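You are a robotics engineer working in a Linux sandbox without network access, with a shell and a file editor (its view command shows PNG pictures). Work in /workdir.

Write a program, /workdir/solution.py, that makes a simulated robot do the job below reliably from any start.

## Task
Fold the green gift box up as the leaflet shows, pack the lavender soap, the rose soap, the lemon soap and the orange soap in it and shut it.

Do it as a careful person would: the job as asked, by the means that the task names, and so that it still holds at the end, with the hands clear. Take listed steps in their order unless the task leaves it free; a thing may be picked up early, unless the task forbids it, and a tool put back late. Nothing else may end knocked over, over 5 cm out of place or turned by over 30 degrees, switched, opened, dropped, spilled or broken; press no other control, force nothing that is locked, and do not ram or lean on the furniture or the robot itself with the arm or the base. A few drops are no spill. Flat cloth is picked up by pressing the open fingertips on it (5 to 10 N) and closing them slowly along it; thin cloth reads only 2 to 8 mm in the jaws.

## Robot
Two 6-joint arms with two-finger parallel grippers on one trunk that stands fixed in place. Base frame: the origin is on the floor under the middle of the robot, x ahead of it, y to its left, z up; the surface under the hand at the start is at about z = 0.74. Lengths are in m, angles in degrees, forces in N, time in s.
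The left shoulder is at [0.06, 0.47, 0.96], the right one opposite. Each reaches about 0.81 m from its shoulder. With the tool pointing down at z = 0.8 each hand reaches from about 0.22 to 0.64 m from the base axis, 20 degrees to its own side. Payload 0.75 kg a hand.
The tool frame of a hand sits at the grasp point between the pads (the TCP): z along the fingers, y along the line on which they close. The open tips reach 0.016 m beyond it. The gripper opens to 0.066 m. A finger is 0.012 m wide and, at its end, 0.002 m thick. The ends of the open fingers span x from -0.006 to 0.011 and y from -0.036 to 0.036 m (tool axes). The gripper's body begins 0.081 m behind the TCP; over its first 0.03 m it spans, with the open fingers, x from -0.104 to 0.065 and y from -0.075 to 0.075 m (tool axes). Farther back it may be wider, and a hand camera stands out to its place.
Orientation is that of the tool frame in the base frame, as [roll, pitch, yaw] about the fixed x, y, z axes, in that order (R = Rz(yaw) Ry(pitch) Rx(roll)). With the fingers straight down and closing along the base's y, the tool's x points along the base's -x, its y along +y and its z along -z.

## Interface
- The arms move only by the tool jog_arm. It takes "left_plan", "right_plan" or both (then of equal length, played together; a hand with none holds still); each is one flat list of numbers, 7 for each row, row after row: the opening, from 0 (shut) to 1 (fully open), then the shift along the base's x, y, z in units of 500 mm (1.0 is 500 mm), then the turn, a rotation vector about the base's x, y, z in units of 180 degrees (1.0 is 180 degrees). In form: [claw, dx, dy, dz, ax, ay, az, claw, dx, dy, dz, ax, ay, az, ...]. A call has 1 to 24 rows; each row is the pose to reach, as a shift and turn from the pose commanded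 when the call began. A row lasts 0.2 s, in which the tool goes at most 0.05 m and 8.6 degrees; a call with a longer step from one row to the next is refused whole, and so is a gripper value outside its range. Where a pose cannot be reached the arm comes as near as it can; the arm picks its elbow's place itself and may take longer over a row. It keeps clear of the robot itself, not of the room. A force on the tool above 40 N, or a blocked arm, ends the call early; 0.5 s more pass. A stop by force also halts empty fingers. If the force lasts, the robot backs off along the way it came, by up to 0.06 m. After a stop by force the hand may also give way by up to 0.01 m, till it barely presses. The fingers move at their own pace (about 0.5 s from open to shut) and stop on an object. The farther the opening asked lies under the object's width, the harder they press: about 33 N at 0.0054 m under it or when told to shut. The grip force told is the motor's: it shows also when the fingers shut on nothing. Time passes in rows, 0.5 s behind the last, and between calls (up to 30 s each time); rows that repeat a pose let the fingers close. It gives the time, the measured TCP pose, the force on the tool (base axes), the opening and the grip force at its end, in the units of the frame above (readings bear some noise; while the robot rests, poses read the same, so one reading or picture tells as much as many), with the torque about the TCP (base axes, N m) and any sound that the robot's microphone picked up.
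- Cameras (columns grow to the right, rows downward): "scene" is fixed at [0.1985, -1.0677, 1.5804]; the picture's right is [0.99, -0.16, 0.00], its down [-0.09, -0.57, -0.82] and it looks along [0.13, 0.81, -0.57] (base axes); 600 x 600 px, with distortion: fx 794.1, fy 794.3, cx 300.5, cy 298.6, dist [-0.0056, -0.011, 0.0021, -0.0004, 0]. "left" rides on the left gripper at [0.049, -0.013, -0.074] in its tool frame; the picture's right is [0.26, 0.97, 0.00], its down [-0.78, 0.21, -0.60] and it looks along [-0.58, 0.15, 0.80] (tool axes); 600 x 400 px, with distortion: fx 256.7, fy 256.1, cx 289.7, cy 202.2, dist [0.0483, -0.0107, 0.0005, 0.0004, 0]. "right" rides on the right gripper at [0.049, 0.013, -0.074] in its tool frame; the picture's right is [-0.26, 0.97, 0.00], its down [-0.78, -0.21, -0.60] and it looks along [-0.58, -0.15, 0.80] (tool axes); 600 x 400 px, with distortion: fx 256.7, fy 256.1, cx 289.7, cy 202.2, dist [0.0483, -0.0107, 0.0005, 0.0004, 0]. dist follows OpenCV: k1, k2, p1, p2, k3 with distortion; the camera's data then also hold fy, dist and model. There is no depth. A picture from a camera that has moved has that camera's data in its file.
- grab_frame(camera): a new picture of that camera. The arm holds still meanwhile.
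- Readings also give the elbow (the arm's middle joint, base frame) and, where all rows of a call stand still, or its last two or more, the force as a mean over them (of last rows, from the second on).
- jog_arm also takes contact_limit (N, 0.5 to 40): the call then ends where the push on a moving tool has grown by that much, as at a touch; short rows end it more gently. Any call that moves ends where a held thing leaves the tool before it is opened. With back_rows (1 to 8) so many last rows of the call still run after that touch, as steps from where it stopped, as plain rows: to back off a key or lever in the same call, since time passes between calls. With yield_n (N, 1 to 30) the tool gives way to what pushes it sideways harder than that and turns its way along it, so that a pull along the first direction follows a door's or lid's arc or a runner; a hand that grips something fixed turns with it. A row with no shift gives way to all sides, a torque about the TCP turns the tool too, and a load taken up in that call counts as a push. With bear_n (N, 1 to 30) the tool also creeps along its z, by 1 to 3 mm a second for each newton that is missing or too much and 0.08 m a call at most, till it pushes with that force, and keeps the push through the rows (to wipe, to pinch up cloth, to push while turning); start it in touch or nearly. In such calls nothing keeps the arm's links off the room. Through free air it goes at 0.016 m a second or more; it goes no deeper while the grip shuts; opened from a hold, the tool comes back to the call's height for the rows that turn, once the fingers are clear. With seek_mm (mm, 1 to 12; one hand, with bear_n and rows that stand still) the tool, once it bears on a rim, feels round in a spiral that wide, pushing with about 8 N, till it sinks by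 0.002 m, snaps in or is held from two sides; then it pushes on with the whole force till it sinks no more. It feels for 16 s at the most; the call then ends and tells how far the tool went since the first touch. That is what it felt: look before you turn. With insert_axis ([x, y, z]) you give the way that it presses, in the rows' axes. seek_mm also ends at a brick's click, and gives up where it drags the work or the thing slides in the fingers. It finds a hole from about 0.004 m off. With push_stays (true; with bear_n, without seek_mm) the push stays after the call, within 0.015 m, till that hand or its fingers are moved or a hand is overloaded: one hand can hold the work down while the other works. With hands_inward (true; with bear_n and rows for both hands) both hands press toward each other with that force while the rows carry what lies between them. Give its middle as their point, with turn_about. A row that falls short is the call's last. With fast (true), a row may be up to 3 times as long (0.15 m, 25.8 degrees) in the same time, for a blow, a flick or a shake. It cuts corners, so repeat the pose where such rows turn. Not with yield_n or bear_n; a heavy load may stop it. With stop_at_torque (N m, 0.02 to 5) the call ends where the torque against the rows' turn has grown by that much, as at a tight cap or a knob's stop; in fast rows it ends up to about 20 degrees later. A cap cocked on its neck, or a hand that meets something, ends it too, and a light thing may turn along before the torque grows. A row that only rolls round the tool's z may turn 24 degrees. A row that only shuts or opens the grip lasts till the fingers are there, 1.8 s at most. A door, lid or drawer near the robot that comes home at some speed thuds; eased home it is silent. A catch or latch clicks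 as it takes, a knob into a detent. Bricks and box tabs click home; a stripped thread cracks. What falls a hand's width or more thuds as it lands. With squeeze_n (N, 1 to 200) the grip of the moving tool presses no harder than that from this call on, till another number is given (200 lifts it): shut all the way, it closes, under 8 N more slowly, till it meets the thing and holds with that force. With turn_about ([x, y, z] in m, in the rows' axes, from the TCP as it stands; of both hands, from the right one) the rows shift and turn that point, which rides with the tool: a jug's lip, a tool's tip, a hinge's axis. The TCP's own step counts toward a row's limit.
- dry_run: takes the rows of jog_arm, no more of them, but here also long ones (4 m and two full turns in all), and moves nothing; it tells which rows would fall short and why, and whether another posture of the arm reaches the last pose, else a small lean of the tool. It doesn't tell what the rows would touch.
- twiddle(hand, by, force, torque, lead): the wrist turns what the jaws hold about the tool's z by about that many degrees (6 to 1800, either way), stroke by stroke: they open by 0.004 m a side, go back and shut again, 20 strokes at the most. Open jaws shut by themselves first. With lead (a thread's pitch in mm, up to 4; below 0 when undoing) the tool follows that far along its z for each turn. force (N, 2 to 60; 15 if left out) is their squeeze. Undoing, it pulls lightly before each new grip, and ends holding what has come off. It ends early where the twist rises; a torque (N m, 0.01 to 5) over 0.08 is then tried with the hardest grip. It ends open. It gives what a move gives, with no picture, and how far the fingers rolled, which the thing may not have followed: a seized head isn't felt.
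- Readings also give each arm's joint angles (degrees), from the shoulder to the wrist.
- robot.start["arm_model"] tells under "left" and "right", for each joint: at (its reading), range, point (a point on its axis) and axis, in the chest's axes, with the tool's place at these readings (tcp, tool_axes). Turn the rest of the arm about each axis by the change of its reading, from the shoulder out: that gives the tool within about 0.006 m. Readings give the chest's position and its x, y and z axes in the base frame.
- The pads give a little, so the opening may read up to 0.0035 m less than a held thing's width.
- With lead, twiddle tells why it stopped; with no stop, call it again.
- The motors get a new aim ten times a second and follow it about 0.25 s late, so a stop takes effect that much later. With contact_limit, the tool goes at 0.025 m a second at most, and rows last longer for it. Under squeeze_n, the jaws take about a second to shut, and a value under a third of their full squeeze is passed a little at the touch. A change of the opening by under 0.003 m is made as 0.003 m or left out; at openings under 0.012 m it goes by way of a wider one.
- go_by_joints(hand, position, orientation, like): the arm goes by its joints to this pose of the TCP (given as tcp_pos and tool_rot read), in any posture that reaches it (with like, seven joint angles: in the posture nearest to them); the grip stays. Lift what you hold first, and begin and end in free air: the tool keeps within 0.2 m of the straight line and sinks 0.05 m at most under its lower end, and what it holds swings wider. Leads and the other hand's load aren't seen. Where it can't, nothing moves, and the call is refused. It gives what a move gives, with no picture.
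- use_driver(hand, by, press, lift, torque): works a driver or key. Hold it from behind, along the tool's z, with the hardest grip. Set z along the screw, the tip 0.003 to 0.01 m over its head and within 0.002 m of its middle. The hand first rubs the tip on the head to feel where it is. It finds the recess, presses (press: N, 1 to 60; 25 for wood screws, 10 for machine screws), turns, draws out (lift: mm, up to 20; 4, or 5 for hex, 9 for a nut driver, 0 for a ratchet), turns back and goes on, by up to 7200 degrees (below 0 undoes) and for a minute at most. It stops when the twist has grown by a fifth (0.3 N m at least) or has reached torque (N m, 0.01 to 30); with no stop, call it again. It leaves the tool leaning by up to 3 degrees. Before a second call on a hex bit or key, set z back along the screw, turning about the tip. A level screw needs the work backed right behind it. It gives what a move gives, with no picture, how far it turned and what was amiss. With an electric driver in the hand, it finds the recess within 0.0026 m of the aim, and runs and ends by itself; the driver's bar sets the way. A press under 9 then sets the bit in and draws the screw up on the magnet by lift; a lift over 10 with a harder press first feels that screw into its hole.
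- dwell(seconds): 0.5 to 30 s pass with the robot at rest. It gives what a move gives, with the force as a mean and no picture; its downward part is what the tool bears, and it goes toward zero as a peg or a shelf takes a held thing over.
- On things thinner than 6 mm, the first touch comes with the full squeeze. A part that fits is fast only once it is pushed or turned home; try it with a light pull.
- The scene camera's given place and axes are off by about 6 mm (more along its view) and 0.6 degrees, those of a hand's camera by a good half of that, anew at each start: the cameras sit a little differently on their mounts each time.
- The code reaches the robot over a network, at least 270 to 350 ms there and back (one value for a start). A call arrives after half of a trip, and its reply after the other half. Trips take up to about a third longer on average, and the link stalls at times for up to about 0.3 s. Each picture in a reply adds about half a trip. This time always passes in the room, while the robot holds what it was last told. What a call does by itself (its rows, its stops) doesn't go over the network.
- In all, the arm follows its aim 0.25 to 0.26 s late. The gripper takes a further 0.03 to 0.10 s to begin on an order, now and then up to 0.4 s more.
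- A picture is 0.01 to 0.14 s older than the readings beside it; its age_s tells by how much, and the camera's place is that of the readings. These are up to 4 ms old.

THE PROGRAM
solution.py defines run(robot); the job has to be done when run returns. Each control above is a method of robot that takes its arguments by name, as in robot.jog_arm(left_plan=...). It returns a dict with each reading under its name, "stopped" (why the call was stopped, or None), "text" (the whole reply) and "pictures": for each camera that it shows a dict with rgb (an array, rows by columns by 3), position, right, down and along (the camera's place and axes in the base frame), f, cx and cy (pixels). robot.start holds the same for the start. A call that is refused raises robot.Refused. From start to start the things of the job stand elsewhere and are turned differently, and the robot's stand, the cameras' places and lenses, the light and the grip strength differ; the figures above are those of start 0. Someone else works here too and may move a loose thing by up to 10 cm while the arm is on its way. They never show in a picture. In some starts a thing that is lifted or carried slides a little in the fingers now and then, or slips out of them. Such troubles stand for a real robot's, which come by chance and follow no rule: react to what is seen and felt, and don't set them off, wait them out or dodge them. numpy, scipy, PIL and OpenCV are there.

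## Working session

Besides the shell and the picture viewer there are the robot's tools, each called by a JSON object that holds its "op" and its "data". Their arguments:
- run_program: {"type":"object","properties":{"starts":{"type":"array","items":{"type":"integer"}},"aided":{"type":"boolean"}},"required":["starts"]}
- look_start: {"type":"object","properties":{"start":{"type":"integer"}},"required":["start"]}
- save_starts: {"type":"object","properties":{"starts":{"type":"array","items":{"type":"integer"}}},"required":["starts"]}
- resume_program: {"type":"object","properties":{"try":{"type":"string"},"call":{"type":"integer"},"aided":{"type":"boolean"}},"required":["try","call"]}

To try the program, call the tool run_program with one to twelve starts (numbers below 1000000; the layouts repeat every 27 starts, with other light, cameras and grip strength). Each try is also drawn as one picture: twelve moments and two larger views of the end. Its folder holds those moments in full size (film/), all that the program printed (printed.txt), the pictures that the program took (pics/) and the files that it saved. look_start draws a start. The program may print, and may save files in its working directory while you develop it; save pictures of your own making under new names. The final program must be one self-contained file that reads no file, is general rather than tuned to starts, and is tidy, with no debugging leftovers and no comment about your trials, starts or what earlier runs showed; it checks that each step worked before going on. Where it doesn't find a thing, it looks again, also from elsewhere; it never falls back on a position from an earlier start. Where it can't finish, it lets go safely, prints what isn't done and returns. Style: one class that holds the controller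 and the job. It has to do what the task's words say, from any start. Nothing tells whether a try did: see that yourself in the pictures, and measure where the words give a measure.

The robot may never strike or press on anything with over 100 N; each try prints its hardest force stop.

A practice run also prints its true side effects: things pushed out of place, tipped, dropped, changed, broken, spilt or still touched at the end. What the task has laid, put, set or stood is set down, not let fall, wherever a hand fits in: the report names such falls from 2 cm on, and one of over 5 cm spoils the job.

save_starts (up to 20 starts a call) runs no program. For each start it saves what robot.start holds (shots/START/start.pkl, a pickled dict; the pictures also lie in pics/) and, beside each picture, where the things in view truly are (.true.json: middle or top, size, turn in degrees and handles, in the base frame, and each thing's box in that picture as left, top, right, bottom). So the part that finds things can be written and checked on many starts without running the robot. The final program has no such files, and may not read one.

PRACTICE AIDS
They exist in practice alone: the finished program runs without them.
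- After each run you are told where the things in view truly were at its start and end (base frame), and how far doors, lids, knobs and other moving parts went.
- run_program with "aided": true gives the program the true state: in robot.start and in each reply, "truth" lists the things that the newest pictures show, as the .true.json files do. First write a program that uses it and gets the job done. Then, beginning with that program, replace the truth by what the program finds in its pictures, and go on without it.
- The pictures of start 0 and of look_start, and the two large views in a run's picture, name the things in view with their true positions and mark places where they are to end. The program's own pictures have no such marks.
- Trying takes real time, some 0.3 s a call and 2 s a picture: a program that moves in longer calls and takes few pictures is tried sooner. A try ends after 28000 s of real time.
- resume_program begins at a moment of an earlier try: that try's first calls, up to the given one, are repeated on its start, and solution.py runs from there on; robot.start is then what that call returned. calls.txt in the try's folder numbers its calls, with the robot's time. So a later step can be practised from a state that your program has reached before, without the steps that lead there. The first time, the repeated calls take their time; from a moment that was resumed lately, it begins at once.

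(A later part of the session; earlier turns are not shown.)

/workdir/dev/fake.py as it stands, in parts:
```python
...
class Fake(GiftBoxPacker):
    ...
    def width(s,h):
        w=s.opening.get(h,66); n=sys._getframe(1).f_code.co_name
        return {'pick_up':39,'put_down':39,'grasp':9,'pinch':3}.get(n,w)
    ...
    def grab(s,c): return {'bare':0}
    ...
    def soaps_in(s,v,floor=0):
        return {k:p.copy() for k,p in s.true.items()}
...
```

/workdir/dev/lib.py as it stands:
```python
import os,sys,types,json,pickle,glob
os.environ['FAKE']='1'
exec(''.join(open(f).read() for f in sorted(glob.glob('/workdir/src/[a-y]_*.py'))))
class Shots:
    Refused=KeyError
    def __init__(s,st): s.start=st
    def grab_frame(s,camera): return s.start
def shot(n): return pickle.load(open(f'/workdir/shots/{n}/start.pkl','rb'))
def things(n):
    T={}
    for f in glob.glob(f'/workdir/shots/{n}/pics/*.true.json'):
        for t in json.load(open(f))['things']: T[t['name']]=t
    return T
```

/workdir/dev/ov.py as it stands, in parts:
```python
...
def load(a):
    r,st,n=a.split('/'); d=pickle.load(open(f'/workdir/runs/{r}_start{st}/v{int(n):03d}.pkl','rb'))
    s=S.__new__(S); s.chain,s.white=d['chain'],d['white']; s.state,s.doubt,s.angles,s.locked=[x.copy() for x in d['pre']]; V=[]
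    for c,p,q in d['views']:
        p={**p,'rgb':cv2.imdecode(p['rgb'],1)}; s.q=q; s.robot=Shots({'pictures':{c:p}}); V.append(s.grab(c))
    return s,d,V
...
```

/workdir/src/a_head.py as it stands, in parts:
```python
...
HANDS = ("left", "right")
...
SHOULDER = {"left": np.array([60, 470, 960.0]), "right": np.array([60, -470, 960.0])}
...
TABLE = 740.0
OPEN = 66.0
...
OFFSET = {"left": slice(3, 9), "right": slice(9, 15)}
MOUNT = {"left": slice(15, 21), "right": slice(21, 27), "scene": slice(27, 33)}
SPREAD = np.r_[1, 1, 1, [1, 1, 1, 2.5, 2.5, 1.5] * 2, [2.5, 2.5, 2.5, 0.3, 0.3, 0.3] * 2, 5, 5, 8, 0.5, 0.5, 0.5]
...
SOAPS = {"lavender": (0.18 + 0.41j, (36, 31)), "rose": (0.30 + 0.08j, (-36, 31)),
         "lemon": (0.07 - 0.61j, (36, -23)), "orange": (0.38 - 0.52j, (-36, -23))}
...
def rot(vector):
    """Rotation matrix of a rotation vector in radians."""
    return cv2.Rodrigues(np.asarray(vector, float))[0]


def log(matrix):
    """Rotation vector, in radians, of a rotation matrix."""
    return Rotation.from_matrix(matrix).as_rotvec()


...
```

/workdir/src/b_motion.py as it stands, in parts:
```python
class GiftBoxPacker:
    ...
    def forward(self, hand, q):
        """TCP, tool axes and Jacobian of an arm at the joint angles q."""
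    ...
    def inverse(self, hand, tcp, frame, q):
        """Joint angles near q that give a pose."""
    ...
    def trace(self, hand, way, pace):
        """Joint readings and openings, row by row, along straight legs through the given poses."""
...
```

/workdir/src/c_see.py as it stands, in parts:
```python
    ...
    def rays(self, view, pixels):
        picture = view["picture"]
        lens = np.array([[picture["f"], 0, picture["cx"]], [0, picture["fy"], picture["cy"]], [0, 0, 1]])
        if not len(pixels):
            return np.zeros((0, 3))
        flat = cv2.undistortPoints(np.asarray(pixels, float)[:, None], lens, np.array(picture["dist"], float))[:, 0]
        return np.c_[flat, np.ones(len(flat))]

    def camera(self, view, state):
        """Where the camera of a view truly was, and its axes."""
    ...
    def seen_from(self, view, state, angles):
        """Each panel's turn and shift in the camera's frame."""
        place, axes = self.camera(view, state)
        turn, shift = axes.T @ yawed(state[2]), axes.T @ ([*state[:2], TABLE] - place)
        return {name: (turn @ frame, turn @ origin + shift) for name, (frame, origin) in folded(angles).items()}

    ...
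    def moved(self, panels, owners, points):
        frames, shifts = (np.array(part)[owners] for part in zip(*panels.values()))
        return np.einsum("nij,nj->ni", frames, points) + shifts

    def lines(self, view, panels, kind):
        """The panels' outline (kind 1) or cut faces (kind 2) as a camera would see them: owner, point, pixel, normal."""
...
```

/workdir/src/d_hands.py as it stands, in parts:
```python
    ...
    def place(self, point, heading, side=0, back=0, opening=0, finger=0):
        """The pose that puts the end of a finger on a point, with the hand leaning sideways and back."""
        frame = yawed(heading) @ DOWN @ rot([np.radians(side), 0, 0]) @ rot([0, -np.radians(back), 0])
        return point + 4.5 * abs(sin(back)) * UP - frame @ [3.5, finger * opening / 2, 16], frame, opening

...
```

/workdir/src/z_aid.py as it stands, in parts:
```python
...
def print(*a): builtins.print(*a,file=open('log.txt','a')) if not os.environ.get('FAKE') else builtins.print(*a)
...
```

View /workdir/dev/v.png

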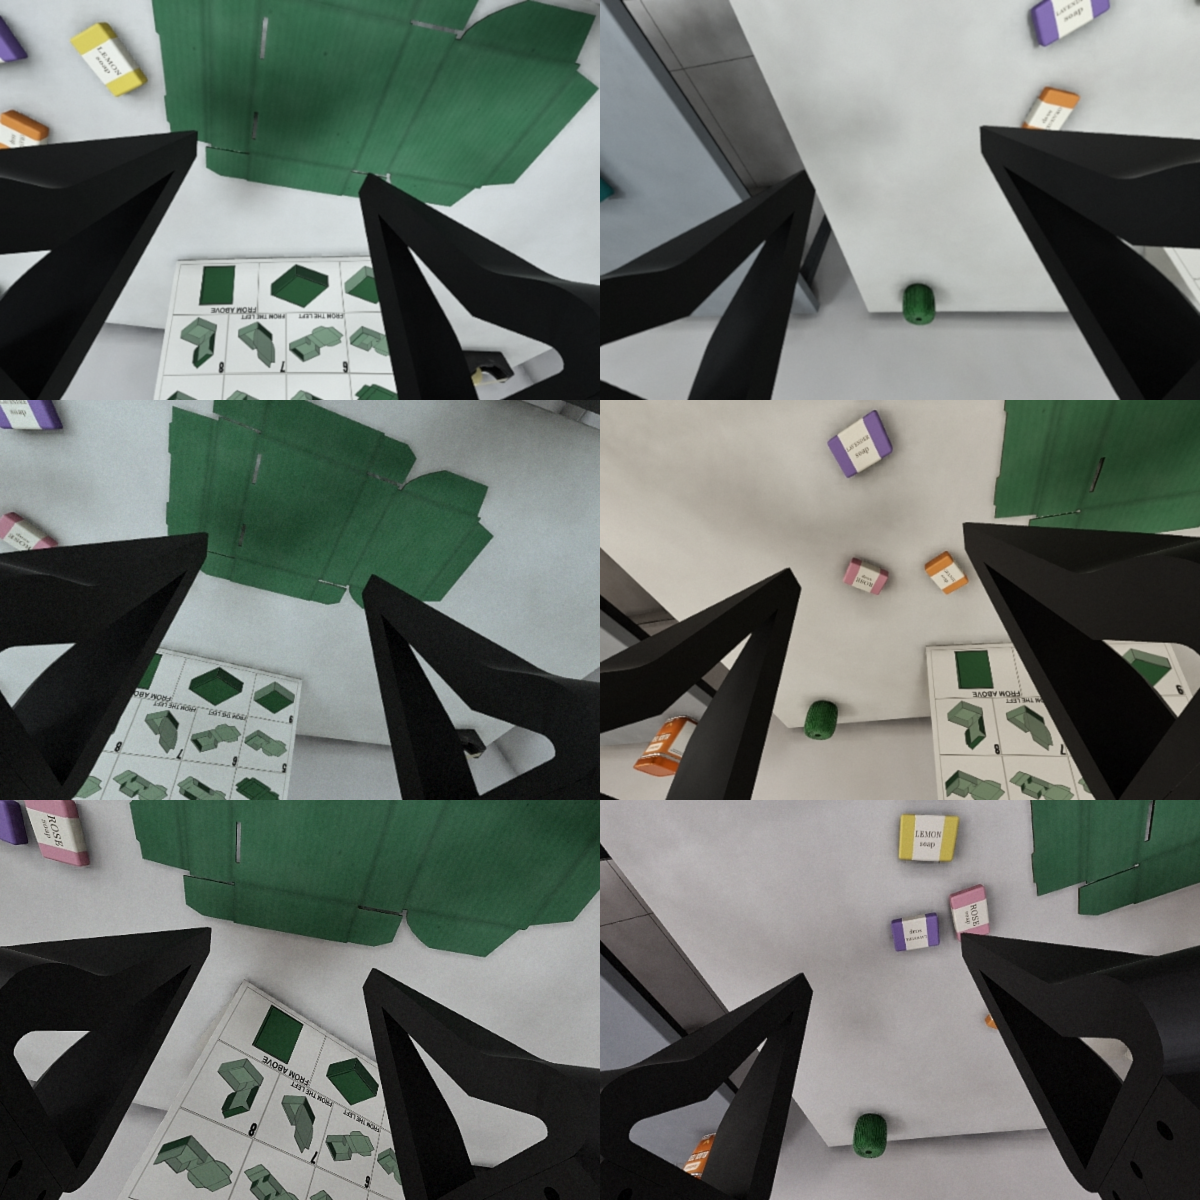

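```bash
cd /workdir; cat > dev/f1.py <<'E'
exec(open('dev/lib.py').read())
np.set_printoptions(precision=2,suppress=True,linewidth=200)
from PIL import Image
class S(GiftBoxPacker):
    def note(s,**k): pass
T=[];R={h:[] for h in HANDS}
for n in range(27):
    s=S(Shots(shot(n)))
    for h in HANDS:
        p=s.robot.start['pictures'][h]; tcp=np.array(s.reading[h+'_tcp_pos'])*1000; F=Rotation.from_euler('xyz',s.reading[h+'_tool_rot'],degrees=True).as_matrix()
        pl=(np.array(p['position'])*1000-tcp)@F; ax=F.T@np.c_[p['right'],p['down'],p['along']]
        if n<3: print(h,pl,ax.T.ravel(),p['f'],p['cx'],p['cy'],s.width(h))
        K=np.array([[p['f'],0,p['cx']],[0,p['fy'],p['cy']],[0,0,1]])
        for sg in (-1,1):
            P=(np.array([[x,sg*y,16] for x in(-1,8) for y in (33,35)])-pl)@ax
            px=cv2.projectPoints(P,np.zeros(3),np.zeros(3),K,np.array(p['dist'],float))[0][:,0]
            x,y=px.mean(0).astype(int); im=cv2.resize(p['rgb'][y-30:y+30,x-30:x+30],None,fx=2.5,fy=2.5,interpolation=cv2.INTER_CUBIC)
            for q in px: cv2.circle(im,tuple(((q-[x-30,y-30])*2.5+.75).astype(int).tolist()),1,(255,0,0),-1)
            if n<12: T.append(im)
Image.fromarray(np.vstack([np.hstack(T[i:i+8]) for i in range(0,len(T),8)])).save('dev/v.png')
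E
python3 dev/f1.py
```

```text
left [ 48.22 -13.18 -73.85] [ 0.26  0.97  0.   -0.78  0.21 -0.6  -0.58  0.15  0.8 ] 256.7 289.7 202.2 66.0
right [ 49.29  12.08 -74.2 ] [-0.26  0.97  0.   -0.78 -0.2  -0.6  -0.58 -0.15  0.8 ] 256.7 289.7 202.2 66.0
left [ 48.32 -12.94 -73.7 ] [ 0.26  0.97 -0.   -0.78  0.21 -0.6  -0.57  0.16  0.8 ] 256.7 289.7 202.2 66.0
right [ 48.72  12.24 -73.99] [-0.26  0.97 -0.   -0.78 -0.21 -0.59 -0.58 -0.15  0.8 ] 256.7 289.7 202.2 66.0
left [ 48.89 -12.63 -73.88] [ 0.25  0.97 -0.   -0.78  0.2  -0.6  -0.58  0.15  0.8 ] 256.7 289.7 202.2 66.0
right [ 48.23  14.1  -74.63] [-0.26  0.97  0.   -0.77 -0.21 -0.6  -0.58 -0.15  0.8 ] 256.7 289.7 202.2 66.0
```

View /workdir/dev/v.png

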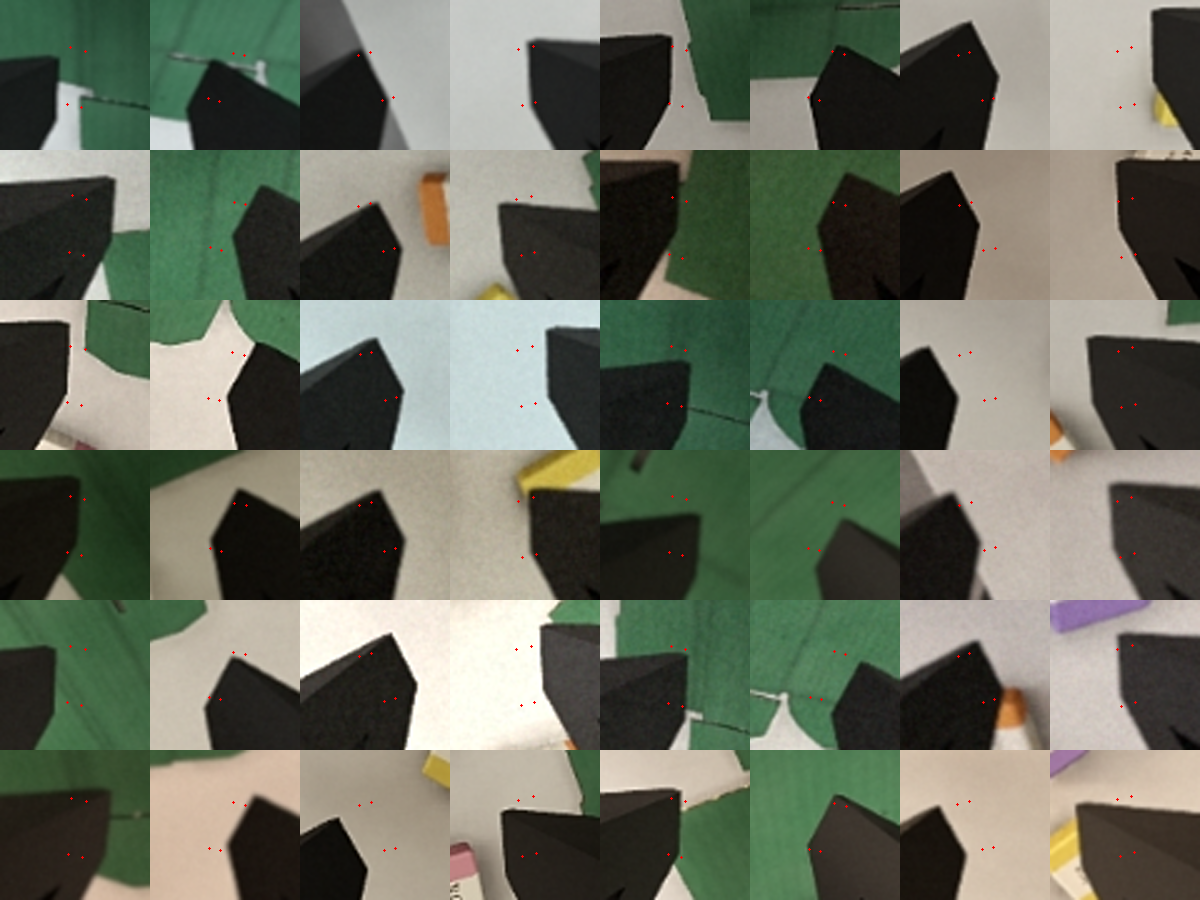

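```bash
cd /workdir; cat > dev/f1.py <<'E'
exec(open('dev/lib.py').read())
np.set_printoptions(precision=2,suppress=True,linewidth=200)
from PIL import Image
class S(GiftBoxPacker):
    def note(s,**k): pass
T=[];R={}
for n in range(27):
    s=S(Shots(shot(n)))
    for h in HANDS:
        v=s.grab(h); p=v['picture']; tcp,F,_=s.forward(h,v['joints'])
        pl=(v['place']-tcp)@F; ax=F.T@v['axes']
        R.setdefault((h,'pl'),[]).append(np.r_[pl,np.degrees(log(ax))])
        K=np.array([[p['f'],0,p['cx']],[0,p['fy'],p['cy']],[0,0,1]])
        im=cv2.GaussianBlur(p['rgb'].astype(np.float32),(0,0),.8).max(2)
        for sg in (-1,1):
            P=(np.array([[-1,sg*33,16],[3,sg*40,-10]])-pl)@ax
            px,inn=cv2.projectPoints(P,np.zeros(3),np.zeros(3),K,np.array(p['dist'],float))[0][:,0]
            x,y=px.astype(int); w=im[y-35:y+35,x-35:x+35]
            dark=ndimage.binary_opening(w<np.percentile(w,5)*1.3+18,np.ones((2,2)))
            q=np.argwhere(dark)[:,::-1]+[x-35,y-35]
            d=np.array([-sg*(1 if (sg<0)==(h=='left') else .3),-1])
            c=q[np.argsort(-q@d)[:3]].mean(0)
            r=s.rays(v,[c])[0]@ax.T; X=pl+r*(16-pl[2])/r[2]; R.setdefault((h,sg),[]).append(X)
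            t=cv2.resize(p['rgb'][y-30:y+30,x-30:x+30],None,fx=1.5,fy=1.5,interpolation=cv2.INTER_CUBIC); cv2.circle(t,tuple(((c-[x-30,y-30])*1.5+.25).astype(int).tolist()),1,(255,0,0),-1); T.append(t)
for k,v in R.items(): print(k,np.mean(v,0),np.std(v,0),np.median(v,0))
for h in HANDS: d=np.array(R[h,1])-R[h,-1]; print(d.mean(0),d.std(0))
Image.fromarray(np.vstack([np.hstack(T[i:i+12]) for i in range(0,len(T),12)])).save('dev/v.png')
E
python3 dev/f1.py
```

```text
('left', 'pl') [ 48.51 -12.85 -73.89 -31.17 -23.97  72.44] [0.35 0.33 0.29 0.07 0.07 0.06] [ 48.43 -12.95 -73.92 -31.18 -23.99  72.45]
('left', -1) [  8.31 -33.61  16.  ] [2.31 3.09 0.  ] [  7.92 -33.8   16.  ]
('left', 1) [ 7.88 34.02 16.  ] [2.33 2.18 0.  ] [ 7.54 33.41 16.  ]
('right', 'pl') [ 48.6   12.73 -74.19 -25.67 -33.37 100.81] [0.66 0.6  0.26 0.09 0.07 0.07] [ 48.63  12.59 -74.15 -25.7  -33.39 100.83]
('right', -1) [  8.81 -33.78  16.  ] [2.22 2.85 0.  ] [  9.21 -33.37  16.  ]
('right', 1) [ 8.38 33.84 16.  ] [2.85 2.78 0.  ] [ 8.82 34.32 16.  ]
[-0.43 67.63  0.  ] [1.62 3.4  0.  ]
[-0.43 67.62 -0.  ] [2.97 2.05 0.  ]
```

View /workdir/dev/v.png

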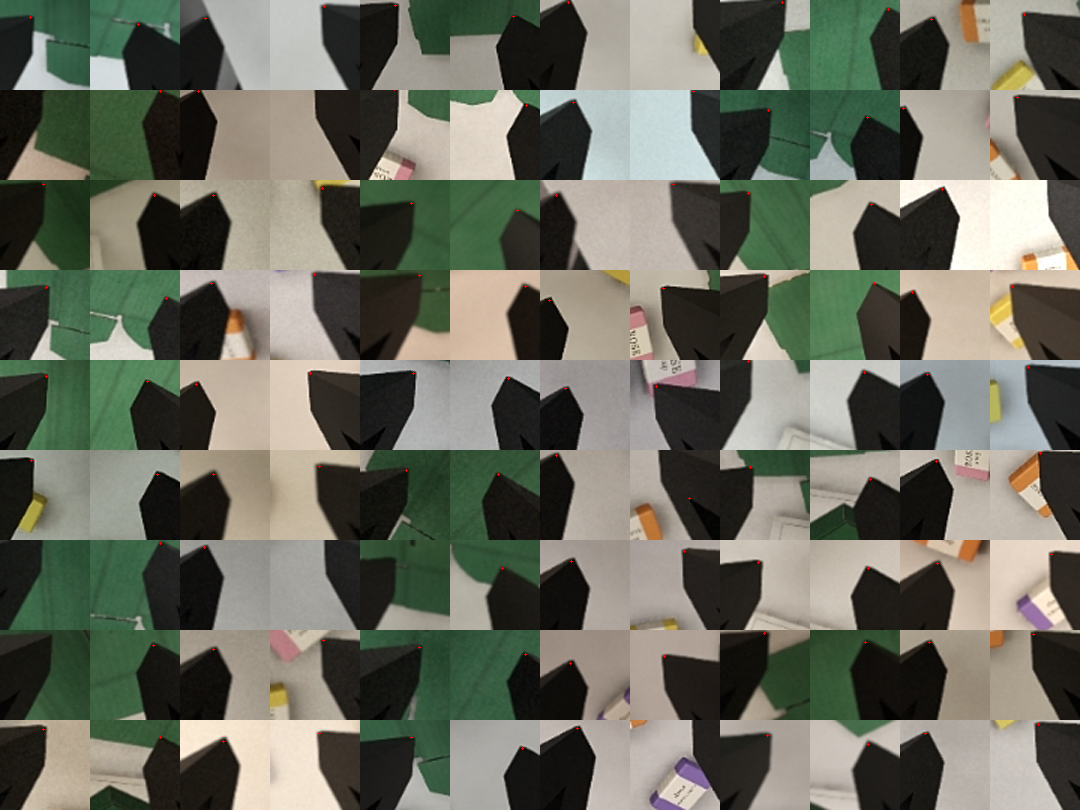

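```bash
cd /workdir; cat dev/fake.py; cat > dev/c1.py <<'E'
exec(open('dev/lib.py').read())
np.set_printoptions(precision=1,suppress=True,linewidth=200)
TP=json.load(open('dev/true_pose.json')); B=np.array([TP[str(n)] if isinstance(TP,dict) else TP[n] for n in range(27)],float)*[1000,1000,1]
class S(GiftBoxPacker):
    def note(s,**k): pass
s=S(Shots(shot(0))); V={h:s.grab(h) for h in HANDS}
mask={h:ndimage.binary_erosion(np.max([shot(n)['pictures'][h]['rgb'].max(2) for n in range(2,3)],0)>50,iterations=6) for h in HANDS}
for h in HANDS:
    m=np.ones((400,600),np.uint8); 
    P=[[(0,140),(205,120),(205,160),(90,400),(0,400)],[(365,165),(600,290),(600,400),(400,400),(352,195)]]
    for p in P: cv2.fillPoly(m,[np.array([(x if h=='left' else 580-x+(0<x<600)*0+20*(x==0)-20*(x==600),y) for x,y in p])],0)
    mask[h]=m>0
def view(h,spot):
    x,y,z,hd,back=spot; tcp,F,_=s.place(np.array([x,y,TABLE+z]),hd,0,back,OPEN); q=s.inverse(h,tcp,F,s.chain[h]['zero'])
    t0,F0,_=s.forward(h,V[h]['joints']); R=F@F0.T
    return {**V[h],'joints':q,'place':tcp+R@(V[h]['place']-t0),'axes':R@V[h]['axes']}
def info(h,spot,box):
    v=view(h,spot); st=np.zeros(33); st[:3]=box; pan=s.seen_from(v,st,{}); own,pts,px,nr=s.lines(v,pan,1); p=v['picture']
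    r2=(px**2).sum(1)/p['f']**2; u=(px*(1+.048*r2-.0107*r2**2)[:,None]+[p['cx'],p['cy']]).astype(int); ok=(u>=0).all(1)&(u<[600,400]).all(1)
    ok[ok]=mask[h][u[ok,1],u[ok,0]]; own,pts,nr=own[ok],pts[ok],nr[ok]
    def f(t): a=s.moved(s.seen_from(v,t,{}),own,pts); return np.sum(a[:,:2]/a[:,2:]*p['f']*nr,1)
    J=np.zeros((len(own),33)); e=f(st)
    for k in np.r_[0:3,np.arange(33)[OFFSET[h]],np.arange(33)[MOUNT[h]]]: J[:,k]=(f(st+.02*(np.arange(33)==k))-e)/.02
    return J.T@J/12*min(3,500/max(len(own),1)),len(own)
WORK=[((355,30,5),0,0),((490,40,5),-80,22),((270,0,5),90,20),((400,-150,5),0,10),((400,-340,5),0,0),((380,100,60),-90,40)]
def score(I):
    sp=SPREAD.copy(); sp[:3]=50; sp[15:18]=sp[21:24]=.7; C=np.linalg.inv(I+np.diag(sp**-2.)); o=[]
    for h in HANDS:
        for p,hd,b in WORK:
            try: q=s.inverse(h,*s.place(np.array(p)+[0,0,TABLE],hd,0,b)[:2],s.chain[h]['zero'])
            except RuntimeError: continue
            J=np.radians(s.forward(h,q)[2][:3]); o.append(np.sqrt(np.trace(J@C[OFFSET[h],OFFSET[h]]@J.T)))
    return np.array(o),np.sqrt(np.diag(C))[:15]
def ev(L,R):
    for b in B[[0,13,19,5]]:
        A=[info('left',x,b) for x in L]+[info('right',x,b) for x in R]; o,d=score(sum(a[0] for a in A)); print(b,[a[1] for a in A],'%.1f %.1f'%(o.mean(),o.max()),d)
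if __name__=='__main__':
    print(B.min(0),B.max(0),B.mean(0))
    ev([(320,210,210,-30,-10)],[(320,-230,210,30,-10)])
    ev([(310,200,230,-55,-10)],[(310,-160,230,55,-10)])
    ev([(320,210,210,-30,-10),(330,60,250,-15,-10),(400,300,260,-50,-10)],[(320,-230,210,30,-10),(400,-350,250,0,-10),(340,-80,260,10,-10)])
    ev([(310,200,230,-55,-10),(310,120,270,0,10),(400,330,260,-90,15),(380,60,120,30,0)],[(310,-160,230,55,-10),(310,40,270,10,10),(400,-120,260,90,15),(380,0,120,-20,10)])
E
python3 dev/c1.py
```

```text
exec(open('dev/lib.py').read()); exec(open('dev/check.py').read()); np.set_printoptions(precision=0,suppress=True,linewidth=200)
TP=json.load(open('dev/true_pose.json')); LOW=[]
class Fake(GiftBoxPacker):
    worst={}; check=False
    def joints(s,h): return s.goal[h] if h in s.goal else GiftBoxPacker.joints(s,h)
    def width(s,h):
        w=s.opening.get(h,66); n=sys._getframe(1).f_code.co_name
        return {'pick_up':39,'put_down':39,'grasp':9,'pinch':3}.get(n,w)
    def wait(s,t): pass
    def snap(s,*a): pass
    def note(s,*a,**k): pass
    def feel(s,*a): pass
    def anchor(s,h,p): s.goal[h]=s.aim[h]=s.inverse(h,*p[:2],s.chain[h]['zero'])
    def play(s,steps,o):
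        for h in steps[0]: s.aim[h]=steps[-1][h][0]
    def grab(s,c): return {'bare':0}
    def sample(s,v,f,p): return np.ones(len(p))
    def search(s,v): s.box[:]=s.b0
    def soaps_in(s,v,floor=0):
        return {k:p.copy() for k,p in s.true.items()}
    def put_down(s,spot,*a):
        k=min(s.true,key=lambda k:np.linalg.norm(s.true[k][:2]-s.carried[:2])); s.log.append(f'{k[:2]}>{spot[0]:.0f}'); GiftBoxPacker.put_down(s,spot,*a); s.true[k]=spot.copy()
    def press(s,poses,force,height=3):
        GiftBoxPacker.press(s,poses,force,height); s.drag=None
        if height>3: h=list(poses)[0]; s.drag=min(s.true,key=lambda k:np.linalg.norm(s.true[k][:2]-s.tip(h)[:2]))
    def release(s,*h):
        if getattr(s,'drag',None): s.true[s.drag][:2]=s.tip(h[0])[:2]; s.log.append('drag'+h[0][0]); s.drag=None
        GiftBoxPacker.release(s,*h)
    def explain(s,v,g,*a): s.angles.update(g[0] if g else {}); return True
    def flush(s,tag):
        if s.worst: print('  ',tag,{k:v for k,v in s.worst.items() if v[0]<(25 if k=='hh' else 15)})
        s.worst={}
    def move(s,ways,pace=22,free=(),forces=None,**o):
        rows={h:s.trace(h,w,pace) for h,w in ways.items()}; n=max(map(len,rows.values()),default=1)
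        fr=sys._getframe(1)
        while fr.f_code.co_name in('go','press','release','hold','bear','rest'): fr=fr.f_back
        for k in sorted(set(range(0,n,2))|{n-1}) if s.check else []:
            st={h:rows[h][min(k,len(rows[h])-1)] if h in rows else (s.goal[h],s.opening[h]) for h in HANDS}
            P={h:(*s.forward(h,q)[:2],w) for h,(q,w) in st.items()}
            if s.stage>0 and fr.f_code.co_name not in('approach','pick_up','put_down','pack'):
                for h in P: c=np.vstack(cloud(h,P[h])); c=c[c[:,2]<TABLE+30]; LOW.append(c[np.argsort(c[:,1])[:3]])
            for key,v in clear(s,P,s.angles,{h:q for h,(q,w) in st.items()}).items():
                if v<s.worst.get(key,[999])[0]: s.worst[key]=(round(v),fr.f_code.co_name,fr.f_lineno)
        for h in rows:
            for q,w in rows[h]:
                m=np.degrees(np.minimum(q-s.chain[h]['limits'][:,0],s.chain[h]['limits'][:,1]-q))
                if m.min()<s.worst.get(h[0]+'lim',[999])[0]: s.worst[h[0]+'lim']=(round(m.min()),int(m.argmin()),fr.f_code.co_name,fr.f_lineno)
        GiftBoxPacker.move(s,ways,pace,(),forces,**o)
def make(n):
    s=Fake(Shots(shot(n))); s.b0=np.array(TP[str(n)] if isinstance(TP,dict) else TP[n],float)*[1000,1000,1]; s.log=[]; s.worst={}; s.stage=0
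    s.true={k[:-5]:np.array([t['centre'][0]*1000,t['centre'][1]*1000,(t['yaw']+90)%180-90]) for k,t in things(n).items() if k.endswith('soap') and 'goal' not in k and 'centre' in t}
    s.true.setdefault('lavender',np.array([300,-250,0.])); return s
if sys.argv[1]=='park':
    for n in range(27):
        s=make(n); s.check=len(sys.argv)>2
        try: s.begin(); s.bring((355,30,8),(10,12,4))
        except RuntimeError as e: s.log.append('!!'+str(e))
        print(n,*s.log); s.check and s.flush('')
elif sys.argv[1]!='none':
    s=make(7); first=int(sys.argv[1])
    for s.stage,(what,f,*_) in enumerate(s.steps()):
        s.check=s.stage>=first; f()
        if s.check: print('==',what); s.flush('')
        s.worst={}; _[0]()
    if LOW: L=np.vstack(LOW); print([ (x,L[(L[:,0]>=x)&(L[:,0]<x+50),1].min(initial=0).round()) for x in range(200,600,50)])
[277.5  10.1 -23.3] [513.7 243.8  38.4] [372.6 148.    8.3]
[378.1  81.4   4. ] [561, 222] 6.8 7.6 [4.1 4.1 0.8 0.6 0.6 0.8 0.5 0.5 1.1 0.6 0.6 0.8 0.6 0.9 1.1]
[326.6 121.    8.9] [410, 162] 8.6 9.9 [5.5 4.9 1.  0.8 0.6 0.8 0.5 0.5 1.1 0.7 0.7 0.9 1.  1.3 1.1]
[344.9 165.8  -2.2] [433, 77] 9.5 12.1 [5.3 5.1 1.1 0.8 0.6 0.8 0.4 0.5 1.1 0.7 0.9 0.9 1.  1.5 1.1]
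[379.8 205.6  -2.9] [586, 9] 12.2 16.8 [5.7 6.2 1.8 1.  0.6 0.8 0.5 0.5 1.5 1.  0.9 0.9 1.6 2.1 1.5]
[378.1  81.4   4. ] [512, 391] 6.6 7.3 [5.3 3.6 1.  0.6 0.6 0.8 0.6 0.7 1.1 0.6 0.6 0.8 0.7 1.  1.1]
[326.6 121.    8.9] [431, 292] 6.5 7.1 [5.3 3.5 1.  0.6 0.6 0.8 0.6 0.6 1.1 0.6 0.6 0.8 0.7 0.9 1.1]
[344.9 165.8  -2.2] [431, 308] 7.4 9.3 [6.  3.9 1.  0.6 0.6 0.8 0.6 0.7 1.1 0.7 0.7 0.9 0.9 1.4 1.1]
[379.8 205.6  -2.9] [509, 321] 7.2 9.1 [5.7 3.6 1.  0.6 0.6 0.8 0.6 0.7 1.1 0.6 0.7 0.8 0.8 1.2 1.1]
[378.1  81.4   4. ] [561, 654, 403, 222, 101, 489] 2.7 3.4 [1.5 1.2 0.2 0.2 0.2 0.3 0.2 0.2 0.3 0.3 0.3 0.5 0.3 0.3 0.5]
[326.6 121.    8.9] [410, 424, 348, 162, 25, 294] 2.9 3.7 [1.6 1.3 0.2 0.2 0.2 0.3 0.2 0.2 0.4 0.4 0.3 0.5 0.3 0.4 0.5]
[344.9 165.8  -2.2] [433, 502, 386, 77, 0, 115] 4.6 5.1 [2.7 2.6 0.4 0.4 0.3 0.3 0.2 0.2 0.4 0.4 0.5 0.7 0.4 0.5 0.6]
[379.8 205.6  -2.9] [586, 748, 465, 9, 0, 133] 6.2 7.2 [3.5 3.9 0.7 0.7 0.3 0.4 0.1 0.2 0.4 0.5 0.5 0.8 0.5 0.8 1. ]Traceback (most recent call last):
  File "/workdir/dev/c1.py", line 42, in <module>
    ev([(310,200,230,-55,-10),(310,120,270,0,10),(400,330,260,-90,15),(380,60,120,30,0)],[(310,-160,230,55,-10),(310,40,270,10,10),(400,-120,260,90,15),(380,0,120,-20,10)])
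    ~~^^^^^^^^^^^^^^^^^^^^^^^^^^^^^^^^^^^^^^^^^^^^^^^^^^^^^^^^^^^^^^^^^^^^^^^^^^^^^^^^^^^^^^^^^^^^^^^^^^^^^^^^^^^^^^^^^^^^^^^^^^^^^^^^^^^^^^^^^^^^^^^^^^^^^^^^^^^^^^^^^^^^^^
  File "/workdir/dev/c1.py", line 36, in ev
    A=[info('left',x,b) for x in L]+[info('right',x,b) for x in R]; o,d=score(sum(a[0] for a in A)); print(b,[a[1] for a in A],'%.1f %.1f'%(o.mean(),o.max()),d)
                                     ~~~~^^^^^^^^^^^^^
  File "/workdir/dev/c1.py", line 18, in info
    v=view(h,spot); st=np.zeros(33); st[:3]=box; pan=s.seen_from(v,st,{}); own,pts,px,nr=s.lines(v,pan,1); p=v['picture']
  File "/workdir/dev/c1.py", line 14, in view
    x,y,z,hd,back=spot; tcp,F,_=s.place(np.array([x,y,TABLE+z]),hd,0,back,OPEN); q=s.inverse(h,tcp,F,s.chain[h]['zero'])
                                                                                   ~~~~~~~~~^^^^^^^^^^^^^^^^^^^^^^^^^^^^
  File "<string>", line 207, in inverse
RuntimeError: the right hand does not reach [ 311.   40. 1027.]
```

```bash
cd /workdir; cat dev/check.py; cat > dev/c2.py <<'E'
__name__='x'; exec(open('dev/c1.py').read())
BX=[np.array(b,float) for b in ((280,120,0),(380,30,25),(380,230,-10),(490,150,15))]
C={}
for h,sg in (('left',1),('right',-1)):
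  for x,y,z,hd,back in itertools.product((310,380),(-160,-80,0,80,160,240,320),(130,200,270),range(-90,91,30),(-15,5,25)):
    pose=s.place(np.array([x,y,TABLE+z]),hd,0,back,OPEN); w=pose[0]-200*pose[1][:,2]
    if not(w[0]>250 and 260<np.linalg.norm(w-SHOULDER[h])<575): continue
    try: q=s.inverse(h,*pose[:2],s.chain[h]['zero'])
    except RuntimeError: continue
    if np.degrees(np.minimum(q-s.chain[h]['limits'][:,0],s.chain[h]['limits'][:,1]-q)).min()<12: continue
    C[h,(x,y,z,hd,back)]=[info(h,(x,y,z,hd,back),b) for b in BX]
pickle.dump(C,open('dev/cand.pkl','wb')); print(len(C))
JS=[]
for h in HANDS:
    for p,hd,b in WORK:
        try: q=s.inverse(h,*s.place(np.array(p)+[0,0,TABLE],hd,0,b)[:2],s.chain[h]['zero'])
        except RuntimeError: continue
        J=np.zeros((3,33)); J[:,OFFSET[h]]=np.radians(s.forward(h,q)[2][:3]); JS.append(J)
M=sum(J.T@J for J in JS)/len(JS); sp=SPREAD.copy(); sp[:3]=50; sp[15:18]=sp[21:24]=.7
def sc(keys): return np.mean([np.sqrt(np.sum(M*np.linalg.inv(np.diag(sp**-2.)+sum(C[k][i][0] for k in keys)))) for i in range(len(BX))])
for h in HANDS: print(sorted([(min(a[1] for a in C[k]),sum(a[1] for a in C[k]),k) for k in C if k[0]==h])[::-1][:6])
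K=[]
for it in range(10):
    h=HANDS[it%2]; K.append(min((k for k in C if k[0]==h and k not in K),key=lambda k:sc(K+[k]))); print(K[-1],[a[1] for a in C[K[-1]]],'%.2f'%sc(K))
E
time python3 dev/c2.py
```

```text
from scipy.spatial import cKDTree
def _box(x,y,z,d=9):
    g=[np.linspace(a,b,max(2,int(abs(b-a)/d)+2)) for a,b in (x,y,z)]
    P=np.stack(np.meshgrid(*g,indexing='ij'),-1); m=np.ones(P.shape[:3],bool); m[1:-1,1:-1,1:-1]=False
    return P[m]
def _finger(t):
    return [(x,y,16-t) for x in np.linspace(max(-30,-1-.364*t),min(28,8+.176*t),3) for y in (.096*t,min(27,2+.477*t))]
_FING=np.array([p for t in range(0,88,4) for p in _finger(t)])
def _body(h):
    c=-13 if h=='left' else 13
    return np.vstack([_box((-35,20),(-75,75),(-100,-72)),_box((45,65),(c-14,c+14),(-97,-75)),_box((20,45),(c-8,c+8),(-110,-95)),_box((-115,-60),(-21,21),(-140,-90)),_box((-60,-35),(-15,15),(-130,-105)),_box((-32,28),(-30,30),(-235,-100),12)])
_BODY={h:_body(h) for h in HANDS}
def cloud(h,pose,q=None,s=None):
    p,R,w=pose
    f=np.vstack([(_FING+[0,w/2,0])*[1,k,1] for k in (1,-1)])@R.T+p
    b=_BODY[h]@R.T+p
    if q is not None:
        wr=p-200*R[:,2]; ax=s.forward(h,q)[2][3:,3]; ax=ax*np.sign(ax@(np.array([60,470 if h=='left' else -470,1100])-wr))
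        e1=np.cross(ax,[0,0,1]); e1/=np.linalg.norm(e1); e2=np.cross(ax,e1)
        b=np.vstack([b]+[wr+np.arange(-20,300,20)[:,None]*ax+30*(np.cos(a)*e1+np.sin(a)*e2) for a in np.arange(8)*np.pi/4])
    return f,b
def _fill(o):
    o=np.array(o,np.float32); lo,hi=o.min(0),o.max(0)
    g=[(u,v) for u in np.arange(lo[0],hi[0],7) for v in np.arange(lo[1],hi[1],7) if cv2.pointPolygonTest(o,(float(u),float(v)),False)>0]
    e=[a+(b-a)*k for a,b in zip(o,np.roll(o,1,0)) for k in np.arange(0,1,4/np.linalg.norm(b-a))]
    P=np.array(g+e); return np.c_[P,0*P[:,0]]
_PAN={n:_fill(p[3]) for n,p in PANELS.items()}
def boxcloud(s,angles,skip=()):
    return np.vstack([s.world(_PAN[n]@R.T+t) for n,(R,t) in folded(angles).items() if n not in skip])
def platform(P):
    d=np.maximum(np.c_[P[:,0]-175,0*P[:,0],np.maximum(P[:,2]-850,780-P[:,2])],0); return np.linalg.norm(d,axis=1).min()
def reach(h,pose): return 600-np.linalg.norm(pose[0]-200*pose[1][:,2]-[60,470 if h=='left' else -470,960])
def clear(s,poses,angles,qs=None):
    """clearances: hands, and for each hand reach, platform, body to card/table"""
    C={h:cloud(h,p,qs and qs[h],s) for h,p in poses.items()}; out={}
    if len(C)==2: out['hh']=cKDTree(np.vstack(C['left'])).query(np.vstack(C['right']))[0].min()
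    T=cKDTree(boxcloud(s,angles))
    for h,(f,b) in C.items():
        out[h[0]+'reach']=reach(h,poses[h]); out[h[0]+'plat']=platform(np.vstack([f,b])); out[h[0]+'body']=min(T.query(b)[0].min(),b[:,2].min()-TABLE)
        if qs: out[h[0]+'j5']=abs(np.degrees(qs[h][4]))
    return out
765
[(549, 2753, ('left', (380, 320, 270, -90, -15))), (533, 2852, ('left', (310, 320, 270, -90, -15))), (533, 2338, ('left', (310, 240, 270, -90, -15))), (509, 2509, ('left', (310, 320, 270, -90, 5))), (495, 2507, ('left', (310, 320, 200, -90, -15))), (495, 2367, ('left', (310, 0, 270, 60, -15)))]
[(606, 2674, ('right', (380, -160, 270, 90, 5))), (599, 2672, ('right', (380, -160, 270, 90, 25))), (583, 2499, ('right', (310, -160, 270, 90, 25))), (574, 2512, ('right', (310, -80, 270, 90, 5))), (551, 2383, ('right', (310, -80, 200, 90, 5))), (544, 2463, ('right', (380, -160, 270, 90, -15)))]
('left', (380, 80, 130, 60, 5)) [367, 326, 498, 351] 14.68
('right', (380, 0, 130, 90, 5)) [457, 351, 523, 568] 4.32
('left', (310, 320, 200, 90, -15)) [279, 177, 376, 252] 3.40
('right', (310, -160, 130, 60, 25)) [305, 446, 328, 345] 2.21
('left', (380, 320, 130, -90, 25)) [464, 569, 305, 428] 1.82
('right', (310, 80, 130, -90, -15)) [220, 312, 235, 35] 1.49
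('left', (380, 80, 130, -30, -15)) [291, 313, 240, 478] 1.28
('right', (380, 0, 130, 0, 25)) [53, 262, 148, 206] 1.11
('left', (310, 0, 130, -60, 25)) [150, 295, 102, 201] 0.96
('right', (380, -80, 130, 90, -15)) [385, 334, 236, 247] 0.86
real	0m41.467s
user	1m9.999s
sys	0m0.064s
```

```bash
cd /workdir; cut -c1-170 runs/054_start19/log.txt | head -50; python3 - <<'E'
exec(open('dev/lib.py').read())
for n in range(27):
    print(n,[(k[:3],int(t['centre'][0]*1000),int(t['centre'][1]*1000),int(np.hypot(t['centre'][0]*1000-60,t['centre'][1]*1000+470))) for k,t in things(n).items() if k.endswith('soap') and 'goal' not in k and 'centre' in t and np.hypot(t['centre'][0]*1000-60,t['centre'][1]*1000+470)>585],end=' ')
E
```

```text
== 0 find the box and the soaps
BAD 1 lr 332,190,32 err -13,24,34 mis .21  
   soaps lav 561,124,-78(25,-10,6) ros 409,-179,-48(-6,-2,-6) lem 566,-78,87(3,-17,-6) ora 524,-227,27(-13,-15,-5)
BAD 2 lr 332,224,32 err -13,58,35 mis .31  
LOOK 3 lr 332,161,1 err -13,-5,3 mis .02  
   soaps lav 528,141,-81(-8,7,3) ros 424,-162,-47(9,15,-5) lem 567,-55,-82(4,6,5) ora 524,-227,27(-13,-15,-5)
== saved 1 t 15.9 real 20
== 1 fold the right side up
   soap ora 536,-210,26(-1,2,-6)
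   soap ora 534,-209,26(-3,3,-6)
   ('soap',39.6) R 203,-367,4 lag -1,0,-2 d 12,6,-3  
   soap ros 410,-176,-47(-5,1,-5)
   ('soap',39.3) R 79,-342,4 lag 1,-3,-2 d 13,6,-3  
   soap lem 563,-61,87(0,0,-6)
   soap lem unseen true 572,18,749,-85,0
LOOK 4 lr 341,162,1 err -4,-4,4 mis .05  
   soaps lav 536,141,-80(0,7,4) ros 365,-338,3(-19,10,-4) lem 580,26,-82(8,8,3) ora 281,-332,2(-20,15,-5)
   soap lem 573,13,-82(1,-5,3)
Trying to fold the right side up: the left hand does not reach [567. -58. 775.]
RECOVER t 89.0 846:fold_side|675:bring|772:clear_room|739:approach
LOOK 5 lr 340,163,2 err -5,-3,4 mis .06/.06/.05  
   soaps lav 535,143,-80(-1,9,4) ros 365,-338,3(-19,10,-4) lem 580,25,-81(8,9,5) ora 281,-331,2(-20,16,-5)
   soap lem 573,12,-82(1,-4,4)
Trying to fold the right side up: the left hand does not reach [567. -58. 775.]
RECOVER t 116.0 846:fold_side|675:bring|772:clear_room|739:approach
LOOK 6 lr 340,162,2 err -5,-3,4 mis .06/.06/.05  
   soaps lav 535,143,-80(-1,9,4) ros 364,-338,2(-20,10,-5) lem 580,26,-82(8,10,4) ora 280,-331,2(-21,16,-5)
   soap lem 572,14,-82(0,-2,4)
Trying to fold the right side up: the left hand does not reach [566. -57. 775.]
RECOVER t 142.7 846:fold_side|675:bring|772:clear_room|739:approach
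LOOK 7 lr 340,163,2 err -5,-3,4 mis .06/.06/.05  
   soaps lav 535,144,-80(-1,10,4) ros 364,-339,3(-20,9,-4) lem 602,20,86(29,6,-8) ora 280,-331,2(-21,16,-5)
   soap lem 574,12,-81(1,-2,5)
   soap lem unseen true 573,14,749,-86,0
LOOK 8 lr 340,163,2 err -5,-3,4 mis .05  
   soaps lav 535,144,-80(-1,10,4) ros 362,-339,1(-22,9,-6) lem 601,18,86(28,4,-8) ora 280,-331,2(-21,16,-5)
   soap lem 575,12,-82(2,-2,4)
   soap lem unseen true 573,14,749,-86,0
LOOK 9 lr 340,163,2 err -4,-3,5 mis .05  
   soaps lav 536,145,-80(0,11,4) ros 360,-340,2(-24,8,-5) lem 600,15,85(27,1,-9) ora 280,-331,2(-21,16,-5)
   soap lem 576,13,-81(3,-1,5)
   soap lem unseen true 573,14,749,-86,0
LOOK 10 lr 343,164,3 err -2,-1,6 mis .05  
   soaps lav 539,150,-78(3,16,6) ros 356,-342,1(-28,6,-6) lem 599,9,85(26,-5,-9) ora 280,-331,2(-21,16,-5)
   soap lem 579,16,-81(6,2,5)
Trying to fold the right side up: the lemon soap cannot be got at
RECOVER t 204.5 846:fold_side|675:bring|772:clear_room|742:approach
LOOK 11 lr 344,165,3 err -1,-1,6 mis .05/.05/.05  
   soaps lav 540,151,-79(4,17,5) ros 355,-341,1(-29,7,-6) lem 598,8,85(25,-6,-9) ora 280,-331,2(-21,16,-5)
FAILED fold the right side up
0 [] 1 [('ora', 588, -169, 607)] 2 [('lem', 496, -46, 608)] 3 [] 4 [('ros', 512, -66, 606)] 5 [('lem', 514, 31, 676), ('ora', 521, -43, 628)] 6 [] 7 [] 8 [('ora', 520, -73, 607)] 9 [] 10 [] 11 [] 12 [('lem', 647, -263, 622)] 13 [('ora', 606, -77, 672)] 14 [('lav', 488, -31, 613)] 15 [('lem', 484, -33, 608)] 16 [('ora', 548, -144, 586)] 17 [('ora', 479, -59, 586)] 18 [('lem', 615, -182, 625)] 19 [('lav', 536, 134, 769), ('lem', 563, -61, 648)] 20 [('lav', 496, -33, 617)] 21 [] 22 [] 23 [] 24 [] 25 [('lav', 528, -45, 632)] 26 [('lav', 579, -106, 633)] 
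```

```bash
cd /workdir; ls runs/054_start19/pics | grep png | tail -22 | tr '\n' ' '; python3 - <<'E'
import glob,numpy as np
from PIL import Image
F=sorted(glob.glob('runs/054_start19/pics/*.png')); F=[f for f in F if 'scene' not in f][-6:-2]
T=[np.array(Image.open(f).convert('RGB')) for f in F]; print(F)
Image.fromarray(np.vstack([np.hstack(T[i:i+2]) for i in (0,2)])).resize((900,600)).save('dev/v.png')
E
```

```text
107_scene.png 118_left.png 119_right.png 122_left.png 125_right.png 128_left.png 129_right.png 130_scene.png 132_left.png 135_right.png 138_left.png 139_right.png 140_scene.png 142_left.png 145_right.png 148_left.png 149_right.png 150_scene.png 152_left.png 153_scene.png 164_left.png 165_right.png ['runs/054_start19/pics/145_right.png', 'runs/054_start19/pics/148_left.png', 'runs/054_start19/pics/149_right.png', 'runs/054_start19/pics/152_left.png']
```

View /workdir/dev/v.png

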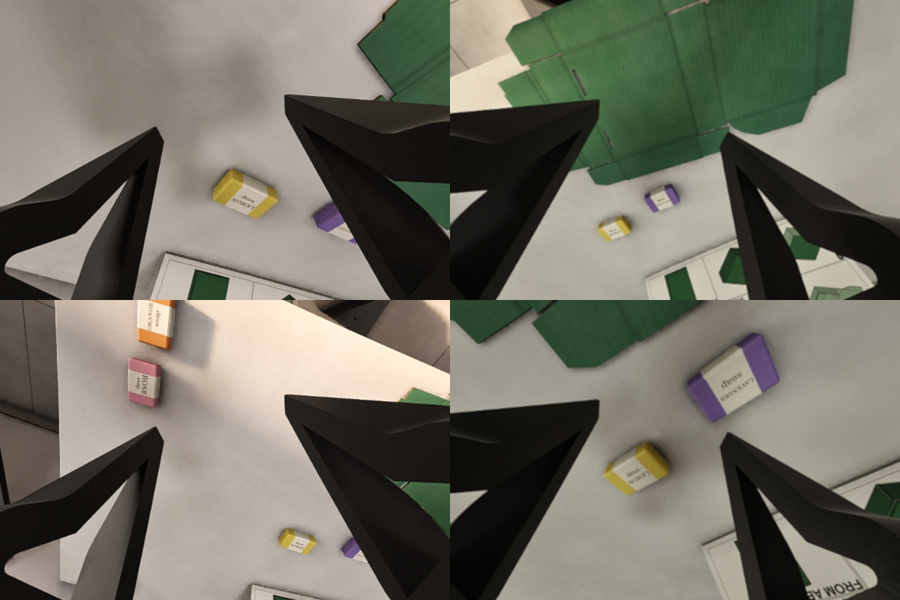

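```bash
cd /workdir; cat > dev/x.py <<'E'
__name__='x'; exec(open('dev/ov.py').read())
s,d,V=load('054/19/10'); p=json.load(open('runs/054_start19/pics/152_left.json')); print(p.keys())
p['rgb']=np.array(Image.open('runs/054_start19/pics/152_left.png').convert('RGB')); s.robot=Shots({'pictures':{'left':p}})
R=np.c_[p['right'],p['down'],p['along']]; v0=V[0]; t0,F0,_=s.forward('left',v0['joints']); T=R@v0['axes'].T; s.q=s.inverse('left',np.array(p['position'])*1000+T@(t0-v0['place']),rot(log(T@F0)),v0['joints'])
view=s.grab('left'); print(s.state[3:9],s.soaps_in(view)); place,axes=s.camera(view,s.state)
ratio=view['tint']/SOAPS['lemon'][0]; P=ndimage.label(ndimage.binary_opening((ratio.real > 0.5) & (np.abs(np.angle(ratio, deg=True)) < 15)))[0]; E=[]
for l in range(1,P.max()+1):
    if (P==l).sum()>25:
        rays=s.rays(view,np.argwhere(P==l)[:,::-1])@axes.T; e=(place+rays*(TABLE+9-place[2])/rays[:,2:])[:,:2].astype(np.float32); print((P==l).sum(),cv2.minAreaRect(e),np.median(ratio[P==l].real)); E.append(e)
print(cv2.minAreaRect(np.vstack(E[:2])),place)
E
python3 dev/x.py
```

```text
dict_keys(['position', 'right', 'down', 'along', 'f', 'cx', 'cy', 'fy', 'dist', 'model', 'age_s'])
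[-0.6  0.1  0.3  0.2  2.7  0.1] {'lavender': array([527.8, 134. , -79.3]), 'lemon': array([574.9,  13.2, -81.7])}
1343 ((571.4798583984375, 36.52690887451172), (49.575321197509766, 24.659271240234375), 8.313283920288086) 1.346830192402186
631 ((578.5116577148438, -14.1465482711792), (19.318775177001953, 51.153499603271484), 88.21279907226562) 1.128755326782739
((574.8877563476562, 13.204666137695312), (49.575321197509766, 71.79906463623047), 8.313283920288086) [461.  109.5 909.4]
```

```bash
cd /workdir; sed -i 's/152_left/142_left/g' dev/x.py; python3 dev/x.py; grep -nE "^ *(13[0-9]|14[0-9]|15[0-3]) " runs/054_start19/calls.txt | cut -c1-60 | tr '\n' ';'
```

```text
dict_keys(['position', 'right', 'down', 'along', 'f', 'cx', 'cy', 'fy', 'dist', 'model', 'age_s'])
[-0.6  0.1  0.3  0.2  2.7  0.1] {'lavender': array([528.3, 133.7, -79.5]), 'lemon': array([575.7,  13. , -81. ])}
1390 ((571.9393920898438, 36.43726348876953), (49.383392333984375, 24.670568466186523), 8.695478439331055) 1.338336277557683
643 ((579.1589965820312, -14.95639705657959), (19.035905838012695, 50.302616119384766), 88.03446197509766) 1.1197445463875548
((575.6634521484375, 12.950660705566406), (49.3647346496582, 72.1227798461914), 8.9915189743042) [465.2 112.2 908.8]
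130:130 206.7 s jog_arm;131:131 208.7 s jog_arm;132:132 209.8 s jog_arm;133:133 211.8 s jog_arm;134:134 213.1 s jog_arm;135:135 214.1 s jog_arm;136:136 216.7 s go_by_joints;137:137 217.9 s go_by_joints;138:138 219.3 s jog_arm;139:139 219.7 s grab_frame;140:140 220.3 s grab_frame;
```

View /workdir/runs/054_start19/pics/142_left.png

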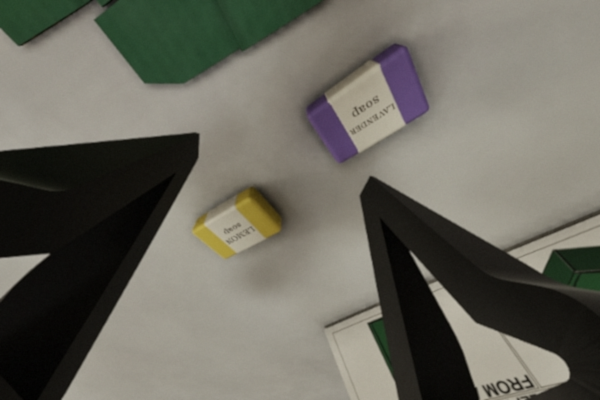

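```bash
cd /workdir; sed -i "s/142_left/145_right/g; s/'left'/'right'/g; s/v0=V\[0\]/v0=V[1]/; s/s.state\[3:9\]/s.state[9:15]/" dev/x.py; python3 dev/x.py
```

```text
dict_keys(['position', 'right', 'down', 'along', 'f', 'cx', 'cy', 'fy', 'dist', 'model', 'age_s'])
[ 0.1 -1.1 -0.4  1.   0.5  0.1] {}
1207 ((588.8265991210938, 1.2700386047363281), (27.809812545776367, 57.270938873291016), 87.24432373046875) 1.2622730750822297
659 ((591.4852905273438, 59.44213104248047), (61.92123031616211, 24.05205535888672), 10.354944229125977) 1.1909474441049936
((590.985595703125, 28.484310150146484), (82.71883392333984, 58.3454704284668), 86.74694061279297) [443.3 -91.3 910. ]
```

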